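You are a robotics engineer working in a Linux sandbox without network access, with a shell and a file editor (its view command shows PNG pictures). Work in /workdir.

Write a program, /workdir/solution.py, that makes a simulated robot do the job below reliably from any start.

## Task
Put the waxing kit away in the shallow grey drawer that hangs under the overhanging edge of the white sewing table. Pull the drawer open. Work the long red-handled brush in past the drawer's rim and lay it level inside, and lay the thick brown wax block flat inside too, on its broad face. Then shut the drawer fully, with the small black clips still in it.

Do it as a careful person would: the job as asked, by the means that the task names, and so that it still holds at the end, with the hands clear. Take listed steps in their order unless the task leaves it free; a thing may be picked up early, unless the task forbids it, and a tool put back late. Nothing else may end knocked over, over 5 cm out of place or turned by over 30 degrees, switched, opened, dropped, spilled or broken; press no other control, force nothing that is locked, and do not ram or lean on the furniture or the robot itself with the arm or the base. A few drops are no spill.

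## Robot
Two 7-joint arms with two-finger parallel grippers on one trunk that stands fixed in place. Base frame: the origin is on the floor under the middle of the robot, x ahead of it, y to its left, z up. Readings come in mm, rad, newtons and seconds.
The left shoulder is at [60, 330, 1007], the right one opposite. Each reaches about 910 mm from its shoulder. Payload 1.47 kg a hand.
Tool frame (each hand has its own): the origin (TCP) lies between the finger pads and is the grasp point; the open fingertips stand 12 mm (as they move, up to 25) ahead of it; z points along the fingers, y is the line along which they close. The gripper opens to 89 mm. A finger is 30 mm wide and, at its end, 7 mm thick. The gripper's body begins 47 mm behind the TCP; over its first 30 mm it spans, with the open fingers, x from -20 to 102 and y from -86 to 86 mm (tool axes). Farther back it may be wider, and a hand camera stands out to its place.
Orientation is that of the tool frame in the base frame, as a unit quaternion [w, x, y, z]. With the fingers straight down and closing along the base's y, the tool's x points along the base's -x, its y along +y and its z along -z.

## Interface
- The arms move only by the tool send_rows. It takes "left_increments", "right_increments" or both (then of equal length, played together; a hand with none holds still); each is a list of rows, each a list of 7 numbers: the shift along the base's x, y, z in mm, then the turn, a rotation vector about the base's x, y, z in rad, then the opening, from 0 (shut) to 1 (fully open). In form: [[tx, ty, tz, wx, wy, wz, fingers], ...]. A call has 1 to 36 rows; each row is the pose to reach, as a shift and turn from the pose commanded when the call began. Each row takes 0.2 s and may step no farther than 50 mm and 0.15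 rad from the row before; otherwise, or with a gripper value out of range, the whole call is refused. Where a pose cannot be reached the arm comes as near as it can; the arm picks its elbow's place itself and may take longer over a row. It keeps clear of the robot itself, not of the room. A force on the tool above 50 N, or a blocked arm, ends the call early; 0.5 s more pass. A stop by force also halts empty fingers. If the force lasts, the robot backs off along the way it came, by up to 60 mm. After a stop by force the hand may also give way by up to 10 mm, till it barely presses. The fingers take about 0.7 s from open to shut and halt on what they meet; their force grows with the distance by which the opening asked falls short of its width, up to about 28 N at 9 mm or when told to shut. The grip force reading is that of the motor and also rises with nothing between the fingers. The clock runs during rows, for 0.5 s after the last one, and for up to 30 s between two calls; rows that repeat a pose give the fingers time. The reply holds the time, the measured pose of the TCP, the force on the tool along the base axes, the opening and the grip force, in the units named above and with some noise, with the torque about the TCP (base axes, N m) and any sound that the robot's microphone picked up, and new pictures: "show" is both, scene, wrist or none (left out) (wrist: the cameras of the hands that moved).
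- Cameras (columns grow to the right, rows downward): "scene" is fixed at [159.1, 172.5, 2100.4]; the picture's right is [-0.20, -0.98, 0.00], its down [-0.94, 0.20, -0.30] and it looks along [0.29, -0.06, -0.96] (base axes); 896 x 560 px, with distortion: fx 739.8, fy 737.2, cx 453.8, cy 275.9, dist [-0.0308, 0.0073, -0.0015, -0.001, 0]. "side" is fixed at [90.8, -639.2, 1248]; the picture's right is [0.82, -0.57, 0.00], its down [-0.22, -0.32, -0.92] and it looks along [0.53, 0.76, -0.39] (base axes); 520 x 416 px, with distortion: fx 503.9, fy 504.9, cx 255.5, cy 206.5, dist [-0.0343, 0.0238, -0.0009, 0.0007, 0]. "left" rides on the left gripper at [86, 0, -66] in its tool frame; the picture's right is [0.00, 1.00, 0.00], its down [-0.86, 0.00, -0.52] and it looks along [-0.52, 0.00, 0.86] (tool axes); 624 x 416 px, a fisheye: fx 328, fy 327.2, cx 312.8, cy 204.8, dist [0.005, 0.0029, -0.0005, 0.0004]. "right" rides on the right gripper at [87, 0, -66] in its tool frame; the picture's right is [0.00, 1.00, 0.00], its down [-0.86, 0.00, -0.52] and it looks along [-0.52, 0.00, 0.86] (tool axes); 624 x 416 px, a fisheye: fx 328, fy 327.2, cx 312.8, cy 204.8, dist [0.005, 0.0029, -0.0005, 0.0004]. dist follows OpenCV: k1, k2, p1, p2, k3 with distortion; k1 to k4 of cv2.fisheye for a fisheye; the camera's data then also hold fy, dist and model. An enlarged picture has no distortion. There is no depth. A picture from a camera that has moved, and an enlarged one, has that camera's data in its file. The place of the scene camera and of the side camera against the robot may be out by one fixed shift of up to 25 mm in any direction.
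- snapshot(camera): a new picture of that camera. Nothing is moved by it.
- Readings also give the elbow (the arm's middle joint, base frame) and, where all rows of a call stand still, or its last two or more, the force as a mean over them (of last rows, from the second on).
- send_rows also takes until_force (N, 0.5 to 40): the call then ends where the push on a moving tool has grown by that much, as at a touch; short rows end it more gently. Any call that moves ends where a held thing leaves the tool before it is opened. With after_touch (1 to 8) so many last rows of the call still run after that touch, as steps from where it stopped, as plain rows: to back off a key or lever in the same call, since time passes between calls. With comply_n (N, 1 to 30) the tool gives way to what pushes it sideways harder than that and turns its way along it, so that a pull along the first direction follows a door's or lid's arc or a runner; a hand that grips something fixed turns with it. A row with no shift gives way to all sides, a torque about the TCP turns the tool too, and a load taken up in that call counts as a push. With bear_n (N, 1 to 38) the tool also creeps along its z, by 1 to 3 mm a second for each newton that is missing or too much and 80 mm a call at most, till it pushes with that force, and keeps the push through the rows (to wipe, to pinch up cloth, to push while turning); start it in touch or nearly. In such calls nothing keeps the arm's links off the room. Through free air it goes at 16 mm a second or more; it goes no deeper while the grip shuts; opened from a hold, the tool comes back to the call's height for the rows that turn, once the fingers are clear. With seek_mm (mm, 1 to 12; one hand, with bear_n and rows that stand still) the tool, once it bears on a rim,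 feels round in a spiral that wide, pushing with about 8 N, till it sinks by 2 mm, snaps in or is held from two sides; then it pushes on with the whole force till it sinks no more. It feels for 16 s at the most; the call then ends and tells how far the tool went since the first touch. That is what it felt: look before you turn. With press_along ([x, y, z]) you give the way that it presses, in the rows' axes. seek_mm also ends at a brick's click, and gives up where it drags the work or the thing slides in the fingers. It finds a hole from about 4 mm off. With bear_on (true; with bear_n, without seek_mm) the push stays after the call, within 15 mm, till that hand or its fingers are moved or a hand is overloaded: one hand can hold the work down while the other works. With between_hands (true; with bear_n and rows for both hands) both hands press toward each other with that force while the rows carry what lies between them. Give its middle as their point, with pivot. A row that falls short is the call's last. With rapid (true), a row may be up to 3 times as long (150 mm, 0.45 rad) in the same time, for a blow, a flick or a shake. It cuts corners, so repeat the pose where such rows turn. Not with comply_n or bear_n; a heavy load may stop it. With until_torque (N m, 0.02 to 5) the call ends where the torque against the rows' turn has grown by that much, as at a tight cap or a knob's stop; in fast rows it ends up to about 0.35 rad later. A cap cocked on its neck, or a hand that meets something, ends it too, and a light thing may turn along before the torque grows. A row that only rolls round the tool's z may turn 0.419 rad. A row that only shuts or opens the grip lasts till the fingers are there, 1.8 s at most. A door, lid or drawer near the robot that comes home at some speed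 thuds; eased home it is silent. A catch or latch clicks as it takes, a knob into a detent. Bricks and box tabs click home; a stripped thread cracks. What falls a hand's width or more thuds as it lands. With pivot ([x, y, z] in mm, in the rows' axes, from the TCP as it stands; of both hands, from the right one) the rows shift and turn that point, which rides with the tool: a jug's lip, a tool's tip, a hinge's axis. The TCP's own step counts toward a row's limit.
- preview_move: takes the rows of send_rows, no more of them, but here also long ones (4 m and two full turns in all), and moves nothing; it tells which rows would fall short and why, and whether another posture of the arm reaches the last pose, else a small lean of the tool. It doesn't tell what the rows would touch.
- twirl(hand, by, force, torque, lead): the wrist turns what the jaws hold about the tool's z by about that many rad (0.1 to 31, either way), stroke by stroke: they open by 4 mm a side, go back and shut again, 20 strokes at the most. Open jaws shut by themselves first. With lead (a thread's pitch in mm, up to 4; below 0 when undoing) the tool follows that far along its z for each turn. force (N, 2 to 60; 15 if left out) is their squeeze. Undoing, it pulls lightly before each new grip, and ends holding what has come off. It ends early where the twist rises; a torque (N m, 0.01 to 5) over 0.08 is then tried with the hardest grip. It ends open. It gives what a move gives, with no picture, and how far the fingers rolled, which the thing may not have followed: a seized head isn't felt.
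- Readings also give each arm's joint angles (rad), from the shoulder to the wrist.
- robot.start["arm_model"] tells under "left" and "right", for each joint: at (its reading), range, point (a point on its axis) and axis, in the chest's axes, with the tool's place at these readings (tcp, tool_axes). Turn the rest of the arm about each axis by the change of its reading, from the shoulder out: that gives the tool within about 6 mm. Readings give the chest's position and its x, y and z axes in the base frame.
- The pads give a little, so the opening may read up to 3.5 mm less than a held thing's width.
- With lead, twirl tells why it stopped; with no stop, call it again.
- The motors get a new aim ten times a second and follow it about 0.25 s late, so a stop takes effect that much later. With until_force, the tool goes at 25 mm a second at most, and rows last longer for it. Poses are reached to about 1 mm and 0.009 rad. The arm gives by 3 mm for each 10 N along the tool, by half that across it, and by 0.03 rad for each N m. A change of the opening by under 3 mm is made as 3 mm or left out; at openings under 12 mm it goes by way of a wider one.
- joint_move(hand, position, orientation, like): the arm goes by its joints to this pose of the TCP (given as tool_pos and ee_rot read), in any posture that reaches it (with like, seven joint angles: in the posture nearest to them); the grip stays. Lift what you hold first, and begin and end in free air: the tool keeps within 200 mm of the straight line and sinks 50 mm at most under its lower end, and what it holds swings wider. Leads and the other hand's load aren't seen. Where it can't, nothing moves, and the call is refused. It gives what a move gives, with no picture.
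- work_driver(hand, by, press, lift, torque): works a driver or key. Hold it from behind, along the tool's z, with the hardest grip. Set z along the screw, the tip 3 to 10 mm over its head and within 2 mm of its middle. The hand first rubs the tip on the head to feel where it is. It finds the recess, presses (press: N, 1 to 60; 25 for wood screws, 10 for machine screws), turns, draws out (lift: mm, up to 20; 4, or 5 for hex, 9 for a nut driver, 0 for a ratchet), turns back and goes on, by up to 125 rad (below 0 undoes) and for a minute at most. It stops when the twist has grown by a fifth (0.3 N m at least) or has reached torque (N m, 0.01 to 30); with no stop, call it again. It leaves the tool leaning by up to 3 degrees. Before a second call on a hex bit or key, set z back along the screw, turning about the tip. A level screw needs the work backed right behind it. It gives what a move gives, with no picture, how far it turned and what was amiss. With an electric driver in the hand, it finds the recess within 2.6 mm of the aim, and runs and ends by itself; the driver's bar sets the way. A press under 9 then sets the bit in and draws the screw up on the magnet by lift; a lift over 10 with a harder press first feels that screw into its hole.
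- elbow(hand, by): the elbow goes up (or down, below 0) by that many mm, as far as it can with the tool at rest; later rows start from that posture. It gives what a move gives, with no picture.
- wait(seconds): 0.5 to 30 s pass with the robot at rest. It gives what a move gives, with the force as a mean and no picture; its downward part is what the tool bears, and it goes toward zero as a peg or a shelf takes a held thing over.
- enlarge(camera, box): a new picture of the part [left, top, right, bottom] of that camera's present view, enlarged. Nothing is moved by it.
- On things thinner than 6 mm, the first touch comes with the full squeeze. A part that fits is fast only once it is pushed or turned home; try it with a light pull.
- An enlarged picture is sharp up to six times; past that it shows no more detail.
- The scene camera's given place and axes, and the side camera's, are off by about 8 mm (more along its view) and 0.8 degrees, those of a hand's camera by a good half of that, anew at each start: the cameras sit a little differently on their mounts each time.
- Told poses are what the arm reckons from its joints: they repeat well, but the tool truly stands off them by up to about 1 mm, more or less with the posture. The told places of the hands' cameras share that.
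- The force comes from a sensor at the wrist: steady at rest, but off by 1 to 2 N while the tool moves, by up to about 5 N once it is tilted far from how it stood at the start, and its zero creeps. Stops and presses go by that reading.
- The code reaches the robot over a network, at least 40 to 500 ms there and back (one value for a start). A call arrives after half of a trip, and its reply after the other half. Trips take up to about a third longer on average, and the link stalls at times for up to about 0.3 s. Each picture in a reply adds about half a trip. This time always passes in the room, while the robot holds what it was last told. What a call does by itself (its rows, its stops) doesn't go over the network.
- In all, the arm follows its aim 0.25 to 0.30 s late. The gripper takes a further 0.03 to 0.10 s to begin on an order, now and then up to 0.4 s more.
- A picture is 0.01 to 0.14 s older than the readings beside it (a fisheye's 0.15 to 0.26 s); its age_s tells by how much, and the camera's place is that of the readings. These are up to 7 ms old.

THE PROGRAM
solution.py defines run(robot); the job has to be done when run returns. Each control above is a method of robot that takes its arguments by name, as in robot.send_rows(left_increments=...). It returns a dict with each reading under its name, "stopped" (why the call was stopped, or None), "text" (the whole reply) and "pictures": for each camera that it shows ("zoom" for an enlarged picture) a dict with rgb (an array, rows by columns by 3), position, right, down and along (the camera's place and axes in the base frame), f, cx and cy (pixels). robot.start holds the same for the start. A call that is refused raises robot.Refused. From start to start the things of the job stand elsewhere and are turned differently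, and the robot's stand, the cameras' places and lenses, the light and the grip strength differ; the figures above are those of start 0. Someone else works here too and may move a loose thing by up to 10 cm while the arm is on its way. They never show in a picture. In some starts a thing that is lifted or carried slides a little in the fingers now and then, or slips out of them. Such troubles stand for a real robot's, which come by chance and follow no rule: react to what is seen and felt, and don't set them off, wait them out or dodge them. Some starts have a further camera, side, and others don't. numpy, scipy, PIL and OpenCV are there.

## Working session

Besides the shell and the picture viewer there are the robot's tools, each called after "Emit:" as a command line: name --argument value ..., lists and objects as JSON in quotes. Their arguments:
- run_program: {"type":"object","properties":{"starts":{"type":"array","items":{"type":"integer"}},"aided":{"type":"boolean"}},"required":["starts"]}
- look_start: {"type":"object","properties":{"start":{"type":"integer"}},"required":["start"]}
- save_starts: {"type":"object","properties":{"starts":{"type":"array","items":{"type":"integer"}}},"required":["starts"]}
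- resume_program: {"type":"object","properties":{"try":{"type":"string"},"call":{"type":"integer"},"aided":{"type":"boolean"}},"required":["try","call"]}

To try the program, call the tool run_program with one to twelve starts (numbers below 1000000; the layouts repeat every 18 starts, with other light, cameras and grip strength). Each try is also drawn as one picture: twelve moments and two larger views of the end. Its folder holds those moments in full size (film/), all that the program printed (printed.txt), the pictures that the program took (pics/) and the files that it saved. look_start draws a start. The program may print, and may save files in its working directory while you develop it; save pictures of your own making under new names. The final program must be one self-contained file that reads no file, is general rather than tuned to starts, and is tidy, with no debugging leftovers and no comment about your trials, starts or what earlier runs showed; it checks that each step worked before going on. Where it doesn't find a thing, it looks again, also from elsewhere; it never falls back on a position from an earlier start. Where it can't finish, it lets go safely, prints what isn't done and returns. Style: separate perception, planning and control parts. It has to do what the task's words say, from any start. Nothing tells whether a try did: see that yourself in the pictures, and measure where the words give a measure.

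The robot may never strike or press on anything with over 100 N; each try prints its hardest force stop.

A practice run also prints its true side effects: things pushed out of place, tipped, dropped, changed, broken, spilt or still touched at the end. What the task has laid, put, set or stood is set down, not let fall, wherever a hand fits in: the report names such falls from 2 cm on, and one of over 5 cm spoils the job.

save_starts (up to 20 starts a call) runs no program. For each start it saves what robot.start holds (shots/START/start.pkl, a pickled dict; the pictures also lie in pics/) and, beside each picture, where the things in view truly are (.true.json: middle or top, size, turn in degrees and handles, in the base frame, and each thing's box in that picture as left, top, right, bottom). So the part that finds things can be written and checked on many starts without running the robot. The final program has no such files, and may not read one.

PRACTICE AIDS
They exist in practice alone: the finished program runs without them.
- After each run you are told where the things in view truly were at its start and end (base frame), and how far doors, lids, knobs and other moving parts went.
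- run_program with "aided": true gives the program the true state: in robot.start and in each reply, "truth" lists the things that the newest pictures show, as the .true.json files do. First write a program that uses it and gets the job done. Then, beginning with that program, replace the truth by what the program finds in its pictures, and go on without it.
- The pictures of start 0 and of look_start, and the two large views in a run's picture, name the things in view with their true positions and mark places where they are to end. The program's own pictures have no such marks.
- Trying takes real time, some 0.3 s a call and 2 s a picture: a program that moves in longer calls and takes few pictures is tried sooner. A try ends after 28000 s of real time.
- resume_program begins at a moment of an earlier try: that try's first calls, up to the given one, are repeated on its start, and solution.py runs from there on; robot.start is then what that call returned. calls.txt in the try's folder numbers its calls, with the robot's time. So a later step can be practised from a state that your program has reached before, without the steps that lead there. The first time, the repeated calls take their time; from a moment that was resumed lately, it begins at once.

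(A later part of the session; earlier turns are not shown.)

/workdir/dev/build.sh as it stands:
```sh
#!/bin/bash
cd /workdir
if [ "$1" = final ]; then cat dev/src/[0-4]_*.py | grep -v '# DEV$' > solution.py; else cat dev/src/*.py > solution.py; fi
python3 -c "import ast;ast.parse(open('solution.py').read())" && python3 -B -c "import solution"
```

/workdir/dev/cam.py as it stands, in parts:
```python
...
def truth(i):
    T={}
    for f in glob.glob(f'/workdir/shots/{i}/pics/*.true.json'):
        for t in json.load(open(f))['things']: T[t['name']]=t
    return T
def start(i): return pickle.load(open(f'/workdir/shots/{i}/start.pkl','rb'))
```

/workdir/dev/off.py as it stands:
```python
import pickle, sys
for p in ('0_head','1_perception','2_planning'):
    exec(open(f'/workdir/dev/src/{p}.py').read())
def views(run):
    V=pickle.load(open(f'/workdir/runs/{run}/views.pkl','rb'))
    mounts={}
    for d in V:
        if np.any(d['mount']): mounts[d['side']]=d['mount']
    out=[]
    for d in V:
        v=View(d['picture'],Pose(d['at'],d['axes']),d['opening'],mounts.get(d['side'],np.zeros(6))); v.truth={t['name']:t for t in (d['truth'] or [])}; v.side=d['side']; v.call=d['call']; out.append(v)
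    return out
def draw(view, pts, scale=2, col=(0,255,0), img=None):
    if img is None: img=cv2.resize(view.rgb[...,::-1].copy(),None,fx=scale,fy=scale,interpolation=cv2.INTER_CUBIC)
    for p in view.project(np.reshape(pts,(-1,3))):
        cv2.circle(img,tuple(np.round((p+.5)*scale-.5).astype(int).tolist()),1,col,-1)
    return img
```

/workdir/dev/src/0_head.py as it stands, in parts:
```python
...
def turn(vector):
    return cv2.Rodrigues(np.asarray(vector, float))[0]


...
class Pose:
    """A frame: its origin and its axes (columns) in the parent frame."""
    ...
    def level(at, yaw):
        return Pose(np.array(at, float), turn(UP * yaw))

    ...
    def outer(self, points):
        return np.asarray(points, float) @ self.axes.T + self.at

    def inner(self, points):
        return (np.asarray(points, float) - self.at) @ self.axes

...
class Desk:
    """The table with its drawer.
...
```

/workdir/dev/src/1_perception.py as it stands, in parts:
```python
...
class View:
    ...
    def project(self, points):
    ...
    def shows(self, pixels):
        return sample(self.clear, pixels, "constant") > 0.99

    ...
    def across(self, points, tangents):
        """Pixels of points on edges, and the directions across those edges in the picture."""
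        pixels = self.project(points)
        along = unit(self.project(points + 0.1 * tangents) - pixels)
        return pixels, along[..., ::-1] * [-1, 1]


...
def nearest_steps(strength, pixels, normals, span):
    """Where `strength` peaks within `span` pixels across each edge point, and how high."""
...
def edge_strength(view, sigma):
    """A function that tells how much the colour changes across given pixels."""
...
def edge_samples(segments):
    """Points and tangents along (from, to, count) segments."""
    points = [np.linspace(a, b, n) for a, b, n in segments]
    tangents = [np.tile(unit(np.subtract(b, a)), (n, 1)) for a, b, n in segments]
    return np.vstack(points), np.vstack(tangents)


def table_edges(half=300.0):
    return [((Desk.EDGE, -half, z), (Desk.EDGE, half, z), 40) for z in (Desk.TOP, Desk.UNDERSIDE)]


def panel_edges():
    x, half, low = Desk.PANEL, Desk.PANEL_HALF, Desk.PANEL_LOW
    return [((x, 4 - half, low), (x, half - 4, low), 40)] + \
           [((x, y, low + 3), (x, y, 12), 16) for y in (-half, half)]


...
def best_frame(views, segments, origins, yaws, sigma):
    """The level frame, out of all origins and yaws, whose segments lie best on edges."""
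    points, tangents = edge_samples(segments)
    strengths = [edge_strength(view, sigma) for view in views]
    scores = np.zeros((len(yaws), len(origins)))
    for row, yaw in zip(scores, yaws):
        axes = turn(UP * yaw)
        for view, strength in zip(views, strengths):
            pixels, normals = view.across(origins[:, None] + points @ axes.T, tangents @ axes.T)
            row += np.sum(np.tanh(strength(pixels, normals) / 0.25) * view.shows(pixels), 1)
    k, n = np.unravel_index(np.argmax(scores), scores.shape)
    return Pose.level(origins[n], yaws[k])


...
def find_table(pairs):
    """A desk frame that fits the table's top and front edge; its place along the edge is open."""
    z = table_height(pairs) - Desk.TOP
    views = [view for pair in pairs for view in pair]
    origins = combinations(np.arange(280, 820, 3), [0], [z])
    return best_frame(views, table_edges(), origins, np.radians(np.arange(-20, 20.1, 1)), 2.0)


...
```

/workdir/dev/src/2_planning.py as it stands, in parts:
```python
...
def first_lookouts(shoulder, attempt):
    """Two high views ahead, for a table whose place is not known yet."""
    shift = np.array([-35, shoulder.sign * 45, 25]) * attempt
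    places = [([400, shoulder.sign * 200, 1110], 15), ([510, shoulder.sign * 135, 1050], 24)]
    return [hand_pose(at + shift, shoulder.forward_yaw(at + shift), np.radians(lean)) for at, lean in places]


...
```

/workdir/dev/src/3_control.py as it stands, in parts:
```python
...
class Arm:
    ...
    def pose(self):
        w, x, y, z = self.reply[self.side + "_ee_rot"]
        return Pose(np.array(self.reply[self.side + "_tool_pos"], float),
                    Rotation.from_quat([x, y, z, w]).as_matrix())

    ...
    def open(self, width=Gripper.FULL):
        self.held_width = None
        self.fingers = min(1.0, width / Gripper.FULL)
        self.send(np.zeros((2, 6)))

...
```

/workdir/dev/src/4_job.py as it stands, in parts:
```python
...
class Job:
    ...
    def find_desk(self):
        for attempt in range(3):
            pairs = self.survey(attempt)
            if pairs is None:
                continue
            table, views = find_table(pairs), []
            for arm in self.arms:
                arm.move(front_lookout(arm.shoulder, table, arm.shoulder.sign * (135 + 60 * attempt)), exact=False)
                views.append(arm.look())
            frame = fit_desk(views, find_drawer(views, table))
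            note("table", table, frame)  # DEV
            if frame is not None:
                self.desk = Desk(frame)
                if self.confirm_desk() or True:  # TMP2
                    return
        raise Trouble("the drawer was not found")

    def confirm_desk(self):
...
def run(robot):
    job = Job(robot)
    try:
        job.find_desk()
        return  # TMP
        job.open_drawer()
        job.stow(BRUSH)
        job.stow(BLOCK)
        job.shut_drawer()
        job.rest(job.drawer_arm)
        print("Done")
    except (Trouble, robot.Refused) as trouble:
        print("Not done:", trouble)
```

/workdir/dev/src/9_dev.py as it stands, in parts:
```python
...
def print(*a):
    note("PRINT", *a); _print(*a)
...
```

View /workdir/pics/a.png

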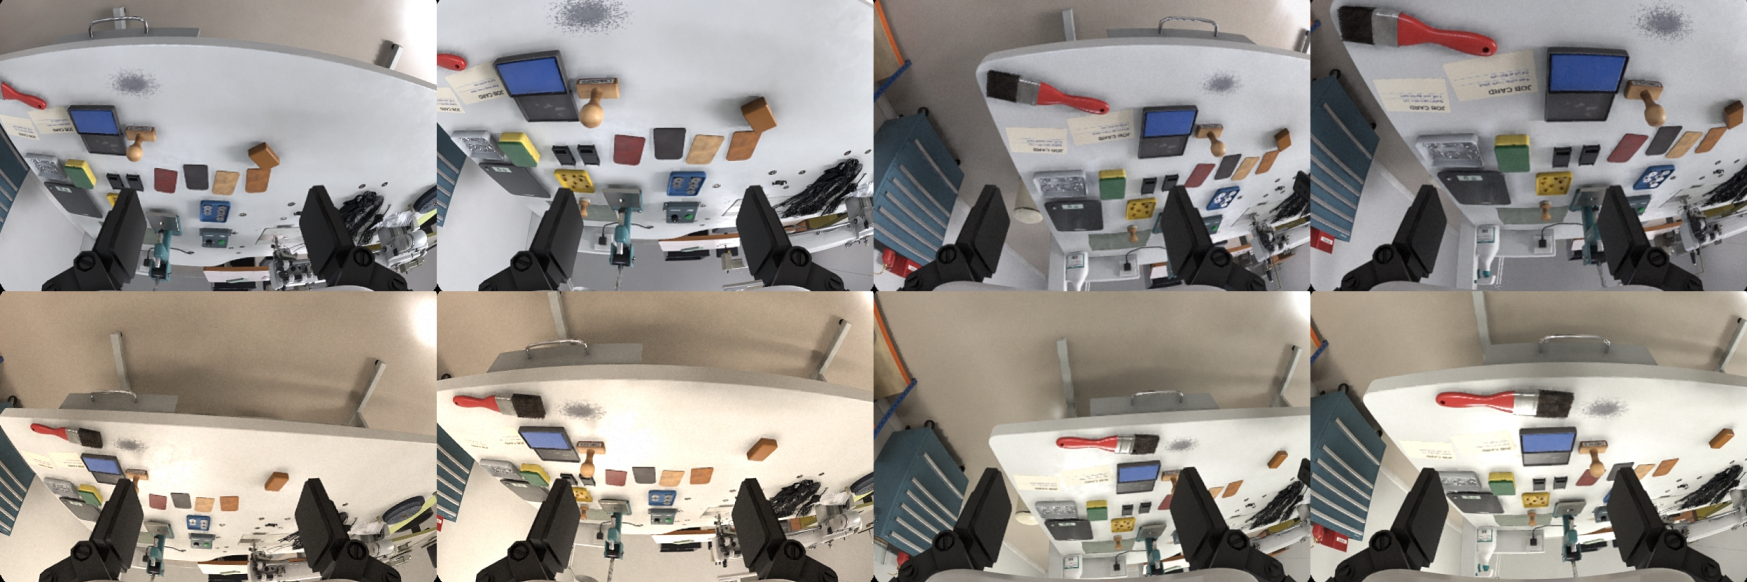

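```bash
cd /workdir && cat > dev/t.py <<'EOF'
exec(open('dev/off.py').read())
Desk.EDGE=20.; Desk.UNDERSIDE=44.; Desk.PANEL_LOW=-40.; Desk.PANEL_HALF=161.5
H={0:(605,-50),6:(505,-100),10:(505,100),13:(555,-150),14:(555,-50)}
import copy
def sw(v,r):
    w=copy.copy(v); p=v.pose.inner(v.tool.at); R=turn([*r,0]); w.pose=v.pose@Pose(p-R@p,R); return w
def fit(views,guess,prior):
    segments = table_edges() + panel_edges()
    points, tangents = edge_samples(segments)
    strengths = [edge_strength(view, 0.9) for view in views]
    for v in views: v.clear
    state = np.r_[guess.at, guess.yaw,0,0,0,0]
    def vs(t): return [sw(v,t[4:6] if v.side=='left' else t[6:8]) for v in views]
    def misfit(trial):
        placed = Pose.level(trial[:3], trial[3]).outer(points)
        return np.concatenate([np.sum((view.project(placed) - found) * normals, 1) * usable
                               for view,( found, normals, usable) in zip(vs(trial),matches)]+[trial[4:]*prior])
    for span in (7, 4, 2.5):
        frame, matches = Pose.level(state[:3], state[3]), []
        for view, strength in zip(vs(state), strengths):
            pixels, normals = view.across(frame.outer(points), tangents @ frame.axes.T)
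            found, height = nearest_steps(strength, pixels, normals, span)
            matches.append((found, normals, view.shows(pixels) & view.shows(found) & (height > 0.04)))
        state = least_squares(misfit, state, loss="cauchy", f_scale=span / 5,x_scale=[1, 1, 1]+[0.004]*5).x
    r=misfit(state); return state,np.median(np.abs(r[r!=0]))
for s,(x,y) in H.items():
    V=views(f'008_start{s}')
    fr=Pose.level([x+2,y-2,742],0)
    for prior in (1e5,150):
        st,m=fit(V[:7],fr,prior); print(s,prior,np.round(st[:3]-[x,y,740],1),np.round(np.degrees(st[3:]),2),round(m,2))
EOF
python3 dev/t.py
```

```text
0 100000.0 [-1.1 -0.7  0.1] [ 0.13 -0.    0.    0.    0.  ] 1.53
0 150 [ 2.4 -0.2  0. ] [ 0.15 -0.8  -0.01  0.23  0.03] 0.41
6 100000.0 [-0.1 -2.6 -0.2] [-0.46 -0.   -0.    0.    0.  ] 0.97
6 150 [ 4.2 -0.7 -0.6] [-0.29 -1.02 -0.1  -0.62  0.64] 0.68
10 100000.0 [ 0.3 -0.4  1.8] [ 0.08 -0.    0.    0.   -0.  ] 0.73
10 150 [ 2.1 -1.1  0.7] [ 0.08 -0.25  0.08 -0.1  -0.27] 0.61
13 100000.0 [ 2.9  2.4 -0.5] [ 0.31  0.   -0.   -0.    0.  ] 0.74
13 150 [2.2 0.6 0.2] [ 0.22  0.09 -0.4  -0.2  -0.18] 0.5
14 100000.0 [-0.9 -0.   2.5] [-0.09  0.    0.   -0.   -0.  ] 0.9
14 150 [1.9 0.4 0.5] [-0.08  0.01  0.42 -0.63 -0.02] 0.47
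```

```bash
cd /workdir && cat > dev/t.py <<'EOF'
exec(open('dev/off.py').read())
H={0:(605,-50),6:(505,-100),10:(505,100),13:(555,-150),14:(555,-50)}
import copy
def sw(v,r):
    w=copy.copy(v); p=v.pose.inner(v.tool.at); R=turn(r); w.pose=v.pose@Pose(p-R@p,R); return w
names=['EDGE','UNDERSIDE','PANEL','PANEL_HALF','PANEL_LOW','TOP']
def model(d):
    for n,x in zip(names,d): setattr(Desk,n,x)
    return edge_samples(table_edges() + panel_edges())
items=[]
for i,(s,(x,y)) in enumerate(H.items()):
    for v in views(f'008_start{s}')[:7]:
        v.clear; items.append((v,np.array([x,y,740.]),6+6*i+3*(v.side=='right'),edge_strength(v,.9)))
st=np.r_[21,44,36,161.5,-40,80,np.zeros(30)]
def mis(t):
    p,_=model(t[:6])
    return np.concatenate([np.sum((sw(v,t[k:k+3]).project(p+o)-f)*n,1)*u for (v,o,k,_),(f,n,u) in zip(items,M)]+[t[6:]*150])
for span in (7,4,2.5,2.5):
    p,tn=model(st[:6]); M=[]
    for v,o,k,S in items:
        px,n=sw(v,st[k:k+3]).across(p+o,tn); f,h=nearest_steps(S,px,n,span); M.append((f,n,v.shows(px)&(h>.04)))
    st=least_squares(mis,st,loss='cauchy',f_scale=span/5,x_scale=[1]*6+[.004]*30).x
    r=mis(st); print(np.round(st[:6],1),np.median(np.abs(r[r!=0])))
print(np.round(np.degrees(st[6:]).reshape(-1,6),2))
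r=mis(st)[:-30].reshape(len(items),-1); r[r==0]=np.nan
np.set_printoptions(linewidth=200)
for k in range(7): print(np.round(np.nanmedian(r[k::7],0)[::5],1))
EOF
python3 dev/t.py 2>/dev/null
```

```text
[ 26.9  39.3  36.8 160.9 -39.7  77. ] 0.2624958670169199
[ 27.1  39.3  36.8 160.9 -39.4  77. ] 0.2354913379513599
[ 27.2  39.3  36.8 160.9 -39.3  77. ] 0.22281180006525245
[ 27.2  39.3  36.9 160.9 -39.3  77. ] 0.2221183715133242
[[-0.9  -0.1   0.08  0.15  0.07  0.09]
 [-0.8  -0.01 -0.09 -0.67  0.98 -0.34]
 [-0.29  0.23 -0.09 -0.11 -0.09  0.06]
 [-0.16 -0.66  0.18 -0.31 -0.39  0.24]
 [-0.11  0.32 -0.06 -0.76 -0.    0.04]]
[ 0.1 -0.   0.1  0.1  0.   0.2  0.3  0.2 -0.  -0.1 -0.2 -0.  -0.1 -0.   0.1  0.1  0.  -0.  -0.6 -0.3  0.3  0.2  0.1  0.1 -0.  -0.2 -0.2 -0.3  0.6  0.3 -0.6]
[-0.4 -0.1 -0.  -0.1 -0.   0.1  0.   0.1 -0.4 -0.3 -0.1 -0.2 -0.1 -0.1 -0.2 -0.1  0.1  0.2 -0.   0.1  0.2 -0.1  0.2  0.2 -0.  -0.4 -0.2  0.2  0.5  0.7  0.1]
[ 0.2  0.2  0.1 -0.  -0.   0.   0.   0.  -0.2 -0.1 -0.1 -0.  -0.1  0.1 -0.1 -0.  -0.1 -0.  -0.1  0.2 -0.1 -0.3 -0.2 -0.   0.5  0.1 -0.  -0.3 -0.2 -0.2 -0. ]
[ 0.3  0.1  0.1  0.3  0.   0.1  0.1  0.2 -0.1 -0.2  0.  -0.   0.   0.1  0.1 -0.1  0.1  0.2  0.1  0.1  0.2  0.1  0.1  0.1  0.4  0.1 -0.7  0.1 -0.1 -0.2 -0. ]
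[-0.4 -0.2  0.   0.3 -0.1  0.2 -0.3 -0.3  0.3 -0.2  0.5 -0.   0.  -0.1  0.3  0.1  0.   0.   1.7  2.2  2.2 -0.2 -0.2 -0.1 -0.5 -0.2 -0.5 -0.   0.2 -0.  -0. ]
[ 0.3  0.4  0.  -0.7 -0.3 -0.3  0.3 -0.2  0.1 -0.2 -0.   0.1 -0.  -0.   0.7  0.9  0.  -0.2 -0.4  1.2  1.4 -0.2 -0.5 -0.1  0.5  0.1 -0.1 -0.   0.   0.3  0.2]
[-0.1  0.5  0.3  0.2 -0.5 -0.3 -0.1 -0.   0.4  0.   0.2  0.1  0.2  0.2  0.3  0.  -0.3  0.  -0.1  1.9  1.   1.9 -0.  -0.  -0.   0.1 -0.2  0.  -0.  -0.1 -0. ]
```

```bash
cd /workdir && python3 - <<'EOF'
import re
p='dev/src/1_perception.py'; s=open(p).read()
s=s.replace("row += np.sum(np.tanh(strength(pixels, normals) / 0.25) * view.shows(pixels), 1)","row += np.sum((np.tanh(strength(pixels, normals) / 0.2) - 0.45) * view.shows(pixels), 1)")
open(p,'w').write(s)
p='dev/src/2_planning.py'; s=open(p).read()
s=s.replace("places = [([400, shoulder.sign * 200, 1110], 15), ([510, shoulder.sign * 135, 1050], 24)]","places = [([385, shoulder.sign * 200, 1110], 10), ([470, shoulder.sign * 135, 1050], 14)]")
open(p,'w').write(s)
p='dev/src/4_job.py'; s=open(p).read()
s=s.replace("        return  # TMP\n","")
s=s.replace("""                if self.confirm_desk() or True:  # TMP2
                    return
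""","""                return
""")
open(p,'w').write(s)
EOF
cat > dev/t.py <<'EOF'
exec(open('dev/off.py').read())
for s in (0,6,10,13,14,16):
    V=views(f'008_start{s}')
    table=find_table([V[0:2],V[2:4],(V[0],V[2]),(V[1],V[3])]); print(s,table.at,table.yaw)
EOF
python3 dev/t.py; dev/build.sh
```

```text
0 [607.   0. 740.] 0.0
6 [511.   0. 732.] 0.0
10 [508.   0. 744.] 0.0
13 [559.   0. 740.] 0.0
14 [556.   0. 744.] 0.0
16 [808.   0. 744.] -0.2617993877991494
```

Emit:
run_program --starts '[0,6,13]' --aided true

```text
start 0: the program ran to its end; ended at 193 s after 60 calls; force stops 0; side effects: none; picture: runs/009_start0/film.png
truly, at the start (base frame, mm): sewing table drawer middle [760.0, -50.0, 727.0], slid to 0.0 (shut 0.0, open 240.0); paint brush middle [671.0, -173.0, 828.0], turned 82.0 degrees; leather wax block middle [813.0, 384.0, 831.0], turned 171.0 degrees; ink pad middle [825.0, -100.0, 828.0], turned -90.0 degrees; draw cord job card middle [802.0, -233.0, 820.0], turned -84.0 degrees
truly, at the end (base frame, mm): sewing table drawer middle [522.0, -50.0, 727.0], slid to 237.7 (shut 0.0, open 240.0); paint brush middle [469.0, -23.0, 720.0], turned 87.0 degrees; sewing table drawer floor top [527.0, -50.0, 711.0], turned -90.0 degrees; leather wax block middle [813.0, 384.0, 831.0], turned 171.0 degrees; leather tab middle [978.0, 272.0, 821.0], turned -83.0 degrees; leather tab middle [996.0, 189.0, 821.0], turned -94.0 degrees; leather tab middle [976.0, 115.0, 821.0], turned -87.0 degrees; rubber stamp middle [820.0, 0.0, 859.0], turned -90.0 degrees; wound bobbin middle [1110.0, 191.0, 829.0], turned -90.0 degrees; leather tab middle [1002.0, 31.0, 821.0], turned -99.0 degrees; wound bobbin middle [1110.0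, 149.0, 829.0], turned -90.0 degrees; empty bobbin middle [1150.0, 192.0, 829.0], turned -90.0 degrees; ladder lock middle [517.0, -156.0, 715.0], turned -91.0 degrees
truly, parts that move: sewing table drawer slides from 0 (shut) to 240 (open) mm: 0 at the start, 0 to 237.7 on the way, 237.7 at the end
Not done: the left arm falls short of its aim

start 6: the program ran to its end; ended at 221 s after 58 calls; force stops 0; side effects: none; picture: runs/009_start6/film.png
truly, at the start (base frame, mm): sewing table drawer middle [660.0, -100.0, 727.0], slid to 0.0 (shut 0.0, open 240.0); paint brush middle [616.0, -391.0, 828.0], turned 76.0 degrees; leather wax block middle [627.0, 210.0, 831.0], turned -20.0 degrees; rubber stamp middle [720.0, -50.0, 859.0], turned -90.0 degrees; draw cord job card middle [702.0, -283.0, 820.0], turned -84.0 degrees; ink pad middle [725.0, -150.0, 828.0], turned -90.0 degrees
truly, at the end (base frame, mm): sewing table drawer middle [422.0, -100.0, 727.0], slid to 237.9 (shut 0.0, open 240.0); paint brush middle [597.0, -368.0, 828.0], turned 78.0 degrees; sewing table drawer floor top [427.0, -100.0, 711.0], turned -90.0 degrees; leather wax block middle [627.0, 210.0, 831.0], turned -20.0 degrees; leather tab job card middle [725.0, -422.0, 820.0], turned -98.0 degrees; draw cord job card middle [702.0, -283.0, 820.0], turned -84.0 degrees; steel dee ring middle [851.0, -395.0, 826.0], turned 80.0 degrees; steel dee ring middle [854.0, -437.0, 826.0], turned -160.0 degrees; steel dee ring middle [856.0, -354.0, 826.0], turned -65.0 degrees; ink pad middle [725.0, -150.0, 828.0], turned -90.0 degrees; dee ring tray middle [875.0, -395.0, 831.0], turned -90.0 degrees; steel dee ring middle [899.0, -396.0, 826.0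], turned -105.0 degrees; steel dee ring middle [894.0, -436.0, 826.0], turned 110.0 degrees; steel dee ring middle [896.0, -353.0, 826.0], turned 20.0 degrees; ladder lock middle [417.0, -206.0, 715.0], turned -91.0 degrees; sponge middle [885.0, -265.0, 836.0]
truly, parts that move: sewing table drawer slides from 0 (shut) to 240 (open) mm: 0 at the start, 0 to 237.9 on the way, 237.9 at the end; right buckle barb slides from 0 (shut) to 4 (open) mm: -0 at the start, -0 to -0 on the way, -0 at the end
Not done: the brush could not be laid in the drawer

start 13: the program ran to its end; ended at 145 s after 61 calls; force stops 0; side effects: none; picture: runs/009_start13/film.png
truly, at the start (base frame, mm): sewing table drawer middle [710.0, -150.0, 727.0], slid to 0.0 (shut 0.0, open 240.0); paint brush middle [625.0, -322.0, 828.0], turned -69.0 degrees; leather wax block middle [778.0, 248.0, 831.0], turned 9.0 degrees; ink pad middle [775.0, -200.0, 828.0], turned -90.0 degrees
truly, at the end (base frame, mm): sewing table drawer middle [472.0, -150.0, 727.0], slid to 237.8 (shut 0.0, open 240.0); paint brush middle [625.0, -322.0, 828.0], turned -69.0 degrees; sewing table drawer floor top [477.0, -150.0, 711.0], turned -90.0 degrees; leather wax block middle [778.0, 248.0, 831.0], turned 9.0 degrees; draw cord job card middle [752.0, -333.0, 820.0], turned -84.0 degrees; ink pad middle [775.0, -200.0, 828.0], turned -90.0 degrees; ladder lock middle [467.0, -256.0, 715.0], turned -91.0 degrees; ladder lock middle [467.0, -214.0, 715.0], turned -85.0 degrees; ladder lock middle [467.0, -172.0, 715.0], turned -83.0 degrees; rubber stamp middle [770.0, -100.0, 859.0], turned -90.0 degrees; ladder lock middle [467.0, -130.0, 715.0], turned -100.0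 degrees; leather tab job card middle [775.0, -472.0, 820.0], turned -98.0 degrees; steel dee ring middle [906.0, -404.0, 826.0], turned -65.0 degrees; sponge middle [935.0, -315.0, 836.0]; steel dee ring middle [901.0, -445.0, 826.0], turned 80.0 degrees; buckle tongue middle [956.0, -215.0, 826.0], turned -90.0 degrees
truly, parts that move: sewing table drawer slides from 0 (shut) to 240 (open) mm: 0 at the start, 0 to 237.8 on the way, 237.8 at the end
Not done: the brush could not be laid in the drawer
```

```bash
cd /workdir && cut -c1-210 runs/009_start0/log.txt | sed -n '12,200p'; for s in 6 13; do echo; grep -E '^#|VIEW' runs/009_start$s/log.txt | cut -c1-200 | tail -n +7| head -24; done
```

```text
12 VIEW 5 brush[671,-173,828]@82/0 block[813,384,831]@171/0
# table <604.0 0.0 744.0 @0.0> <606.1 -52.3 740.3 @0.3>
13 t30  r n5 d[0,0,52]  -> [528.7,-135.7,980.7] F[-0.1,0.2,0.0] w88.8 q[0.4,-0.0,0.0,2.1,-0.1,0.9,-2.6]   
14 t33  r n1 d[0,0,0]  -> [360.5,-420.1,1040.1] F[0.0,0.0,0.2] w88.8 q[-0.3,-0.6,-0.0,2.3,-0.0,1.4,-1.9]   
15 t39  l n27 d[44,-188,-18]  -> [573.0,-52.9,910.0] F[0.7,0.2,-0.2] w30.1 q[0.9,0.4,-0.2,1.9,-1.1,0.5,0.1]   
16 t42  l n11 d[0,0,-137]  -> [572.9,-52.5,773.9] F[0.6,-0.1,0.0] w30.1 q[1.0,0.7,-0.3,1.8,-1.5,0.4,0.6]   
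17 t45  l n8 d[25,0,-25] {'until_force': 6} -> [597.6,-51.9,748.9] F[0.4,-0.2,-0.3] w30.1 q[0.9,0.8,-0.3,1.7,-1.5,0.3,0.6]   
18 t47  l n3 d[0,0,0]  -> [596.7,-52.2,748.1] F[-2.2,0.5,0.1] w8.0 q[0.9,0.8,-0.3,1.7,-1.5,0.3,0.6]   
19 t58  l n30 d[-238,-1,0] {'until_force': 40,'comply_n': 6} -> [365.3,-52.1,748.6] F[5.8,0.6,0.0] w8.0 q[1.3,0.4,-0.2,2.3,-1.5,0.6,0.9]   
20 t60  l n4 d[-7,0,0] {'until_force': 10} -> [359.4,-52.2,748.4] F[6.4,0.2,0.0] w8.0 q[1.3,0.4,-0.2,2.3,-1.5,0.6,0.9]   
# slid 237.30
21 t62  l n2 d[0,0,0]  -> [359.3,-52.2,748.3] F[0.2,-0.2,-0.2] w29.6 q[1.3,0.4,-0.2,2.3,-1.5,0.6,0.9]   
22 t64  l n5 d[-21,0,21]  -> [331.6,-53.7,770.0] F[0.2,-0.2,-0.2] w29.6 q[1.3,0.4,-0.1,2.3,-1.5,0.7,0.9]   
23 t67  l n10 d[0,0,150]  -> [331.9,-54.2,920.0] F[0.3,-0.2,0.0] w29.6 q[1.3,-0.0,-0.1,2.4,-1.1,0.8,0.4]   
24 t69  l n6 d[0,0,60]  -> [331.6,-54.1,980.4] F[0.3,0.1,0.0] w29.6 q[1.3,-0.2,-0.0,2.3,-1.0,0.9,0.3]   
25 t73  l n1 d[0,0,0]  -> [360.0,420.3,1040.9] F[0.1,0.1,0.0] w29.6 q[-0.3,-0.6,-0.0,2.3,-0.0,1.4,-1.8]   
26 t78  r n17 d[138,407,-45]  -> [497.8,-13.0,995.0] F[0.1,0.2,0.2] w88.8 q[0.1,0.3,0.6,1.7,-0.1,1.2,-0.8]   
27 VIEW 6 brush[671,-173,828]@82/0 block[813,384,831]@171/0
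# opening 237.30 241.80
# clips 11955 (44.00 -144.00) (169.00 144.00)
28 t85  r n22 d[154,-157,85]  -> [651.9,-169.4,1080.4] F[-0.3,0.2,0.3] w88.8 q[-0.2,0.3,0.6,1.5,-0.3,1.1,-2.5]   
29 VIEW 7 brush[671,-173,828]@82/0 block[813,384,831]@171/0
# sightings brush (<672.2 -173.7 828.8 @82.1> 0.90 1.00) (<1053.2 24.4 828.8 @-8.6> 0.41 0.60)
30 t94  r n31 d[8,-21,-62]  -> [660.0,-190.9,1019.2] F[-0.1,0.2,0.3] w88.8 q[0.0,0.4,0.3,1.5,-0.2,1.2,-0.3]   
31 t101  r n31 d[7,-20,-62]  -> [666.5,-211.3,957.2] F[-0.3,0.2,0.3] w88.8 q[0.2,0.5,-0.1,1.4,0.0,1.2,1.9]   
32 VIEW 8 brush[671,-173,828]@82/0 block[813,384,831]@171/0
# sightings brush (<658.5 -260.5 828.8 @-97.9> 0.60 1.00)
33 t110  r n31 d[-7,21,61]  -> [659.8,-190.4,1018.6] F[-0.4,-0.1,0.3] w88.8 q[0.0,0.4,0.3,1.5,-0.1,1.2,-0.3]   
34 t118  r n31 d[-8,21,62]  -> [651.4,-169.9,1081.0] F[-0.4,0.5,0.3] w88.8 q[-0.2,0.3,0.6,1.5,-0.3,1.1,-2.5]   
35 VIEW 9 brush[671,-173,828]@82/0 block[813,384,831]@171/0
# sightings brush (<672.1 -173.3 828.8 @82.1> 0.90 1.00) (<1053.5 25.4 828.8 @-7.3> 0.39 0.62)
36 t125  r n24 d[16,-41,-124]  -> [666.6,-210.7,956.3] F[-0.2,0.1,0.1] w88.8 q[-0.1,0.6,0.3,1.3,-0.2,1.3,-1.1]   
37 VIEW 10 brush[671,-173,828]@82/0 block[813,384,831]@171/0
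# sightings brush (<670.2 -175.8 828.8 @82.1> 0.93 1.00)
38 t129  r n5 d[-2,-3,-78]  -> [664.9,-213.3,878.6] F[-0.3,0.3,0.0] w45.1 q[-0.1,0.6,0.3,1.5,-0.2,1.1,-1.1]   
39 VIEW 11 brush[671,-173,828]@82/0 block[813,384,831]@171/0
# sightings brush (<670.0 -176.6 828.8 @82.6> 0.91 1.00)
40 t133  r n3 d[0,-1,0]  -> [665.8,-214.8,878.7] F[-0.3,0.2,0.1] w45.1 q[-0.1,0.6,0.3,1.5,-0.2,1.1,-1.1]   
41 t136  r n11 d[-1,1,-32] {'until_force': 4} -> [664.7,-213.9,846.9] F[-0.1,0.3,0.3] w45.1 q[-0.1,0.6,0.3,1.5,-0.2,1.0,-1.1]   
42 t138  r n3 d[0,0,0]  -> [664.7,-213.9,847.2] F[-0.4,0.3,0.3] w26.4 q[-0.1,0.6,0.3,1.5,-0.2,1.0,-1.1]   
43 t140  r n5 d[0,0,35]  -> [665.0,-214.2,882.3] F[-0.2,0.2,-0.6] w26.4 q[-0.1,0.6,0.3,1.5,-0.2,1.1,-1.1]   
44 t142  r n4 d[14,0,0]  -> [679.2,-213.7,881.6] F[-0.1,0.3,-0.4] w26.4 q[-0.1,0.7,0.3,1.4,-0.2,1.1,-1.2]   
45 t145  r n12 d[-1,151,1]  -> [678.1,-62.5,882.6] F[-0.2,0.2,-0.6] w26.4 q[0.2,0.8,0.3,1.1,-0.3,1.3,-1.0]   
46 t150  r n15 d[-212,-1,0]  -> [466.1,-64.4,882.1] F[-0.2,0.3,-0.7] w26.4 q[0.1,0.2,0.5,2.1,-0.1,0.9,-0.9]   
47 VIEW 12 brush[469,-23,863]@87/1 block[813,384,831]@171/0
# in hand <37.8 0.6 18.1 @0.1> <35.1 0.4 25.3 @0.5> (-0.03 0.00 1.00) 0.94 0.98
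# place 6.40 <99.5 27.0 -20.5 @87.5> <468.1 -26.1 719.8 @87.8>
48 t153  r n3 d[0,1,0]  -> [466.5,-62.9,882.3] F[-0.3,0.2,-0.5] w26.4 q[0.1,0.2,0.5,2.1,-0.1,0.9,-0.9]   
49 t160  r n27 d[0,-1,-134] {'until_force': 5} -> [465.9,-64.6,747.6] F[-0.4,0.3,-0.7] w26.4 q[0.2,0.5,0.4,2.2,-0.3,0.6,-0.7]   
50 t162  r n11 d[0,0,-16] {'until_force': 4} -> [466.3,-64.2,739.2] F[-0.2,0.0,0.4] w25.9 q[0.2,0.5,0.4,2.2,-0.3,0.6,-0.7] STOP stopped in row 9 (right hand): the force on the tool changed by as much as was ask
# touch (0.04 -0.48 1.00)
51 t164  r n2 d[0,0,0]  -> [466.3,-64.3,739.2] F[-0.4,0.1,0.2] w30.1 q[0.2,0.5,0.4,2.2,-0.3,0.6,-0.7]   
52 t168  r n16 d[0,0,80] {'until_force': 8} -> [466.3,-63.8,819.6] F[-0.3,0.2,0.1] w30.1 q[0.2,0.3,0.4,2.2,-0.2,0.7,-0.8]   
53 t171  r n8 d[0,0,101]  -> [466.2,-63.9,920.1] F[-0.1,0.3,-0.1] w30.1 q[0.1,0.1,0.5,2.0,-0.1,1.0,-0.9]   
54 t173  r n6 d[32,51,75]  -> [498.4,-12.7,995.7] F[-0.2,0.1,0.2] w88.8 q[0.2,0.3,0.5,1.7,-0.1,1.2,-0.9]   
55 VIEW 13 brush[469,-23,720]@87/0 block[813,384,831]@171/0
# sightings brush (<467.8 -27.2 719.8 @87.3> 0.85 1.00)
56 t178  r n1 d[0,0,0]  -> [359.7,-420.1,1040.6] F[-0.3,0.1,0.3] w88.8 q[-0.3,-0.6,-0.0,2.4,-0.0,1.4,-1.8]   
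57 t183  l n21 d[289,-190,39]  -> [649.8,229.7,1079.6] F[0.4,0.4,0.2] w88.8 q[0.1,0.2,0.1,1.6,-0.1,1.1,-2.6]   
58 VIEW 14 brush[469,-23,720]@87/0 block[813,384,831]@171/0
# sightings wax block (<807.3 379.3 831.3 @172.9> 0.86 1.00) (<948.5 266.8 831.3 @1.0> 0.68 1.00) (<966.1 189.8 831.3 @172.6> 0.66 1.00)
59 t190  l n20 d[79,75,-62]  -> [728.8,304.8,1017.5] F[0.4,0.5,0.2] w88.8 q[0.1,0.6,-0.1,1.1,0.0,1.3,-1.5]   
60 t193  l n20 d[79,75,-62]  -> [765.7,341.2,987.2] F[0.6,0.6,0.3] w88.8 q[0.0,1.1,-0.1,0.4,0.1,1.6,-0.9]   
# PRINT Not done: the left arm falls short of its aim

# table <508.0 0.0 736.0 @0.0> <500.3 -99.8 744.0 @-0.0>
# slid 237.60
28 VIEW 6 brush[616,-391,828]@76/0 block[627,210,831]@-20/0
# opening 237.60 237.10
# clips 9001 (44.00 -132.00) (174.00 144.00)
30 VIEW 7 brush[616,-391,828]@76/0 block[627,210,831]@-20/0
# sightings brush (<606.6 -396.1 832.5 @75.7> 0.85 1.00) (<928.6 -49.3 832.5 @-19.6> 0.31 1.00)
32 VIEW 8 brush[616,-391,828]@76/0 block[627,210,831]@-20/0
# sightings brush (<614.6 -392.4 832.5 @75.7> 0.91 1.00)
34 VIEW 9 brush[597,-368,828]@78/0 block[627,210,831]@-20/0
# sightings brush (<575.2 -457.0 832.5 @-105.7> 0.63 0.89)
37 VIEW 10 brush[597,-368,828]@78/0 block[627,210,831]@-20/0
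# sightings brush (<589.6 -372.0 832.5 @76.8> 0.85 1.00) (<927.5 -50.6 832.5 @-21.6> 0.34 1.00)
40 VIEW 11 brush[597,-368,828]@78/0 block[627,210,831]@-20/0
# sightings brush (<578.0 -459.6 832.5 @-102.6> 0.62 1.00)
43 VIEW 12 brush[597,-368,828]@78/0 block[627,210,831]@-20/0
# sightings brush (<589.6 -373.0 832.5 @76.8> 0.84 1.00) (<929.0 -50.8 832.5 @-21.1> 0.32 1.00)
46 VIEW 13 brush[597,-368,828]@78/0 block[627,210,831]@-20/0
# sightings brush (<577.5 -460.6 832.5 @-102.7> 0.63 1.00)
49 VIEW 14 brush[597,-368,828]@78/0 block[627,210,831]@-20/0
# sightings brush (<590.0 -371.2 832.5 @76.8> 0.85 1.00) (<924.5 -47.4 832.5 @-20.0> 0.33 1.00)
52 VIEW 15 brush[597,-368,828]@78/0 block[627,210,831]@-20/0
# sightings brush (<579.1 -460.0 832.5 @-101.1> 0.62 1.00)
55 VIEW 16 brush[597,-368,828]@78/0 block[627,210,831]@-20/0

# table <556.0 0.0 744.0 @0.0> <557.5 -148.2 740.4 @0.0>
# slid 238.00
27 VIEW 6 brush[625,-322,828]@-69/0 block[778,248,831]@9/0
# opening 238.00 241.00
# clips 10251 (44.00 -144.00) (170.00 144.00)
29 VIEW 7 brush[625,-322,828]@-69/0 block[778,248,831]@9/0
# sightings brush (<592.4 -236.8 828.9 @111.4> 0.63 1.00) (<978.8 -78.7 828.9 @-17.9> 0.33 1.00)
31 VIEW 8 brush[625,-322,828]@-69/0 block[778,248,831]@9/0
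# sightings brush (<592.0 -236.6 828.9 @111.6> 0.61 1.00)
33 VIEW 9 brush[625,-322,828]@-69/0 block[778,248,831]@9/0
# sightings brush (<590.9 -236.3 828.9 @112.1> 0.59 1.00)
36 VIEW 10 brush[625,-322,828]@-69/0 block[778,248,831]@9/0
# sightings brush (<593.4 -236.3 828.9 @110.0> 0.63 1.00) (<976.1 -76.0 828.9 @-16.4> 0.33 1.00)
38 VIEW 11 brush[625,-322,828]@-69/0 block[778,248,831]@9/0
# sightings brush (<591.8 -236.9 828.9 @111.6> 0.61 1.00)
40 VIEW 12 brush[625,-322,828]@-69/0 block[778,248,831]@9/0
# sightings brush (<591.3 -236.6 828.9 @112.1> 0.59 1.00)
43 VIEW 13 brush[625,-322,828]@-69/0 block[778,248,831]@9/0
# sightings brush (<593.2 -236.7 828.9 @111.0> 0.64 1.00) (<976.7 -80.7 828.9 @-20.0> 0.34 1.00)
45 VIEW 14 brush[625,-322,828]@-69/0 block[778,248,831]@9/0
# sightings brush (<591.3 -236.6 828.9 @112.1> 0.61 1.00)
47 VIEW 15 brush[625,-322,828]@-69/0 block[778,248,831]@9/0
# sightings brush (<590.9 -235.7 828.9 @112.1> 0.59 1.00)
50 VIEW 16 brush[625,-322,828]@-69/0 block[778,248,831]@9/0
```

```bash
cd /workdir && cat > dev/t.py <<'EOF'
exec(open('dev/off.py').read())
V=views('009_start0'); W=views('009_start6');X=views('009_start13')
ims=[v.rgb[...,::-1] for v in (V[6],V[13],W[6],X[6],V[11],V[12],V[14],V[7],V[10])]
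cv2.imwrite('pics/a.png',np.vstack([np.hstack(ims[i:i+3]) for i in (0,3,6)]))
sys.path.insert(0,'dev'); import cam
S=cam.start(0); m=S['arm_model']['left']
for k in m: print(k,np.round(m[k],2).tolist())
for i in range(18):
    T=cam.truth(i); print(i,[ (T[n].get('handles') or [T[n]['centre']])[0][:2]+[T[n].get('yaw')] for n in ('sewing table drawer','paint brush','leather wax block') if n in T])
EOF
python3 dev/t.py
```

```text
at [1.37, -0.48, -0.83, 2.16, -0.36, 1.33, -2.45]
range [[-3.05, 3.05], [-2.02, 2.06], [-3.05, 3.05], [-0.05, 3.16], [-3.05, 3.05], [-1.66, 3.11], [-3.05, 3.05]]
point [[60.0, 330.0, 0.0], [60.0, 330.0, 0.0], [33.6, 461.7, 260.4], [77.7, 438.5, 276.6], [364.8, 236.5, 265.5], [364.8, 236.5, 265.5], [423.3, 188.3, 168.4]]
axis [[0.0, 0.0, -1.0], [0.98, 0.2, 0.0], [0.09, -0.45, -0.89], [0.53, 0.78, -0.34], [-0.75, 0.62, 0.24], [0.64, 0.77, 0.0], [0.0, -0.0, 1.0]]Traceback (most recent call last):
  File "/workdir/dev/t.py", line 7, in <module>
    for k in m: print(k,np.round(m[k],2).tolist())
                        ~~~~~~~~^^^^^^^^
    return _wrapfunc(a, 'round', decimals=decimals, out=out)
    return _wrapit(obj, method, *args, **kwds)
    result = getattr(arr, method)(*args, **kwds)
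numpy._core._exceptions._UFuncOutputCastingError: Cannot cast ufunc 'multiply' output from dtype('float64') to dtype('bool') with casting rule 'same_kind'
```

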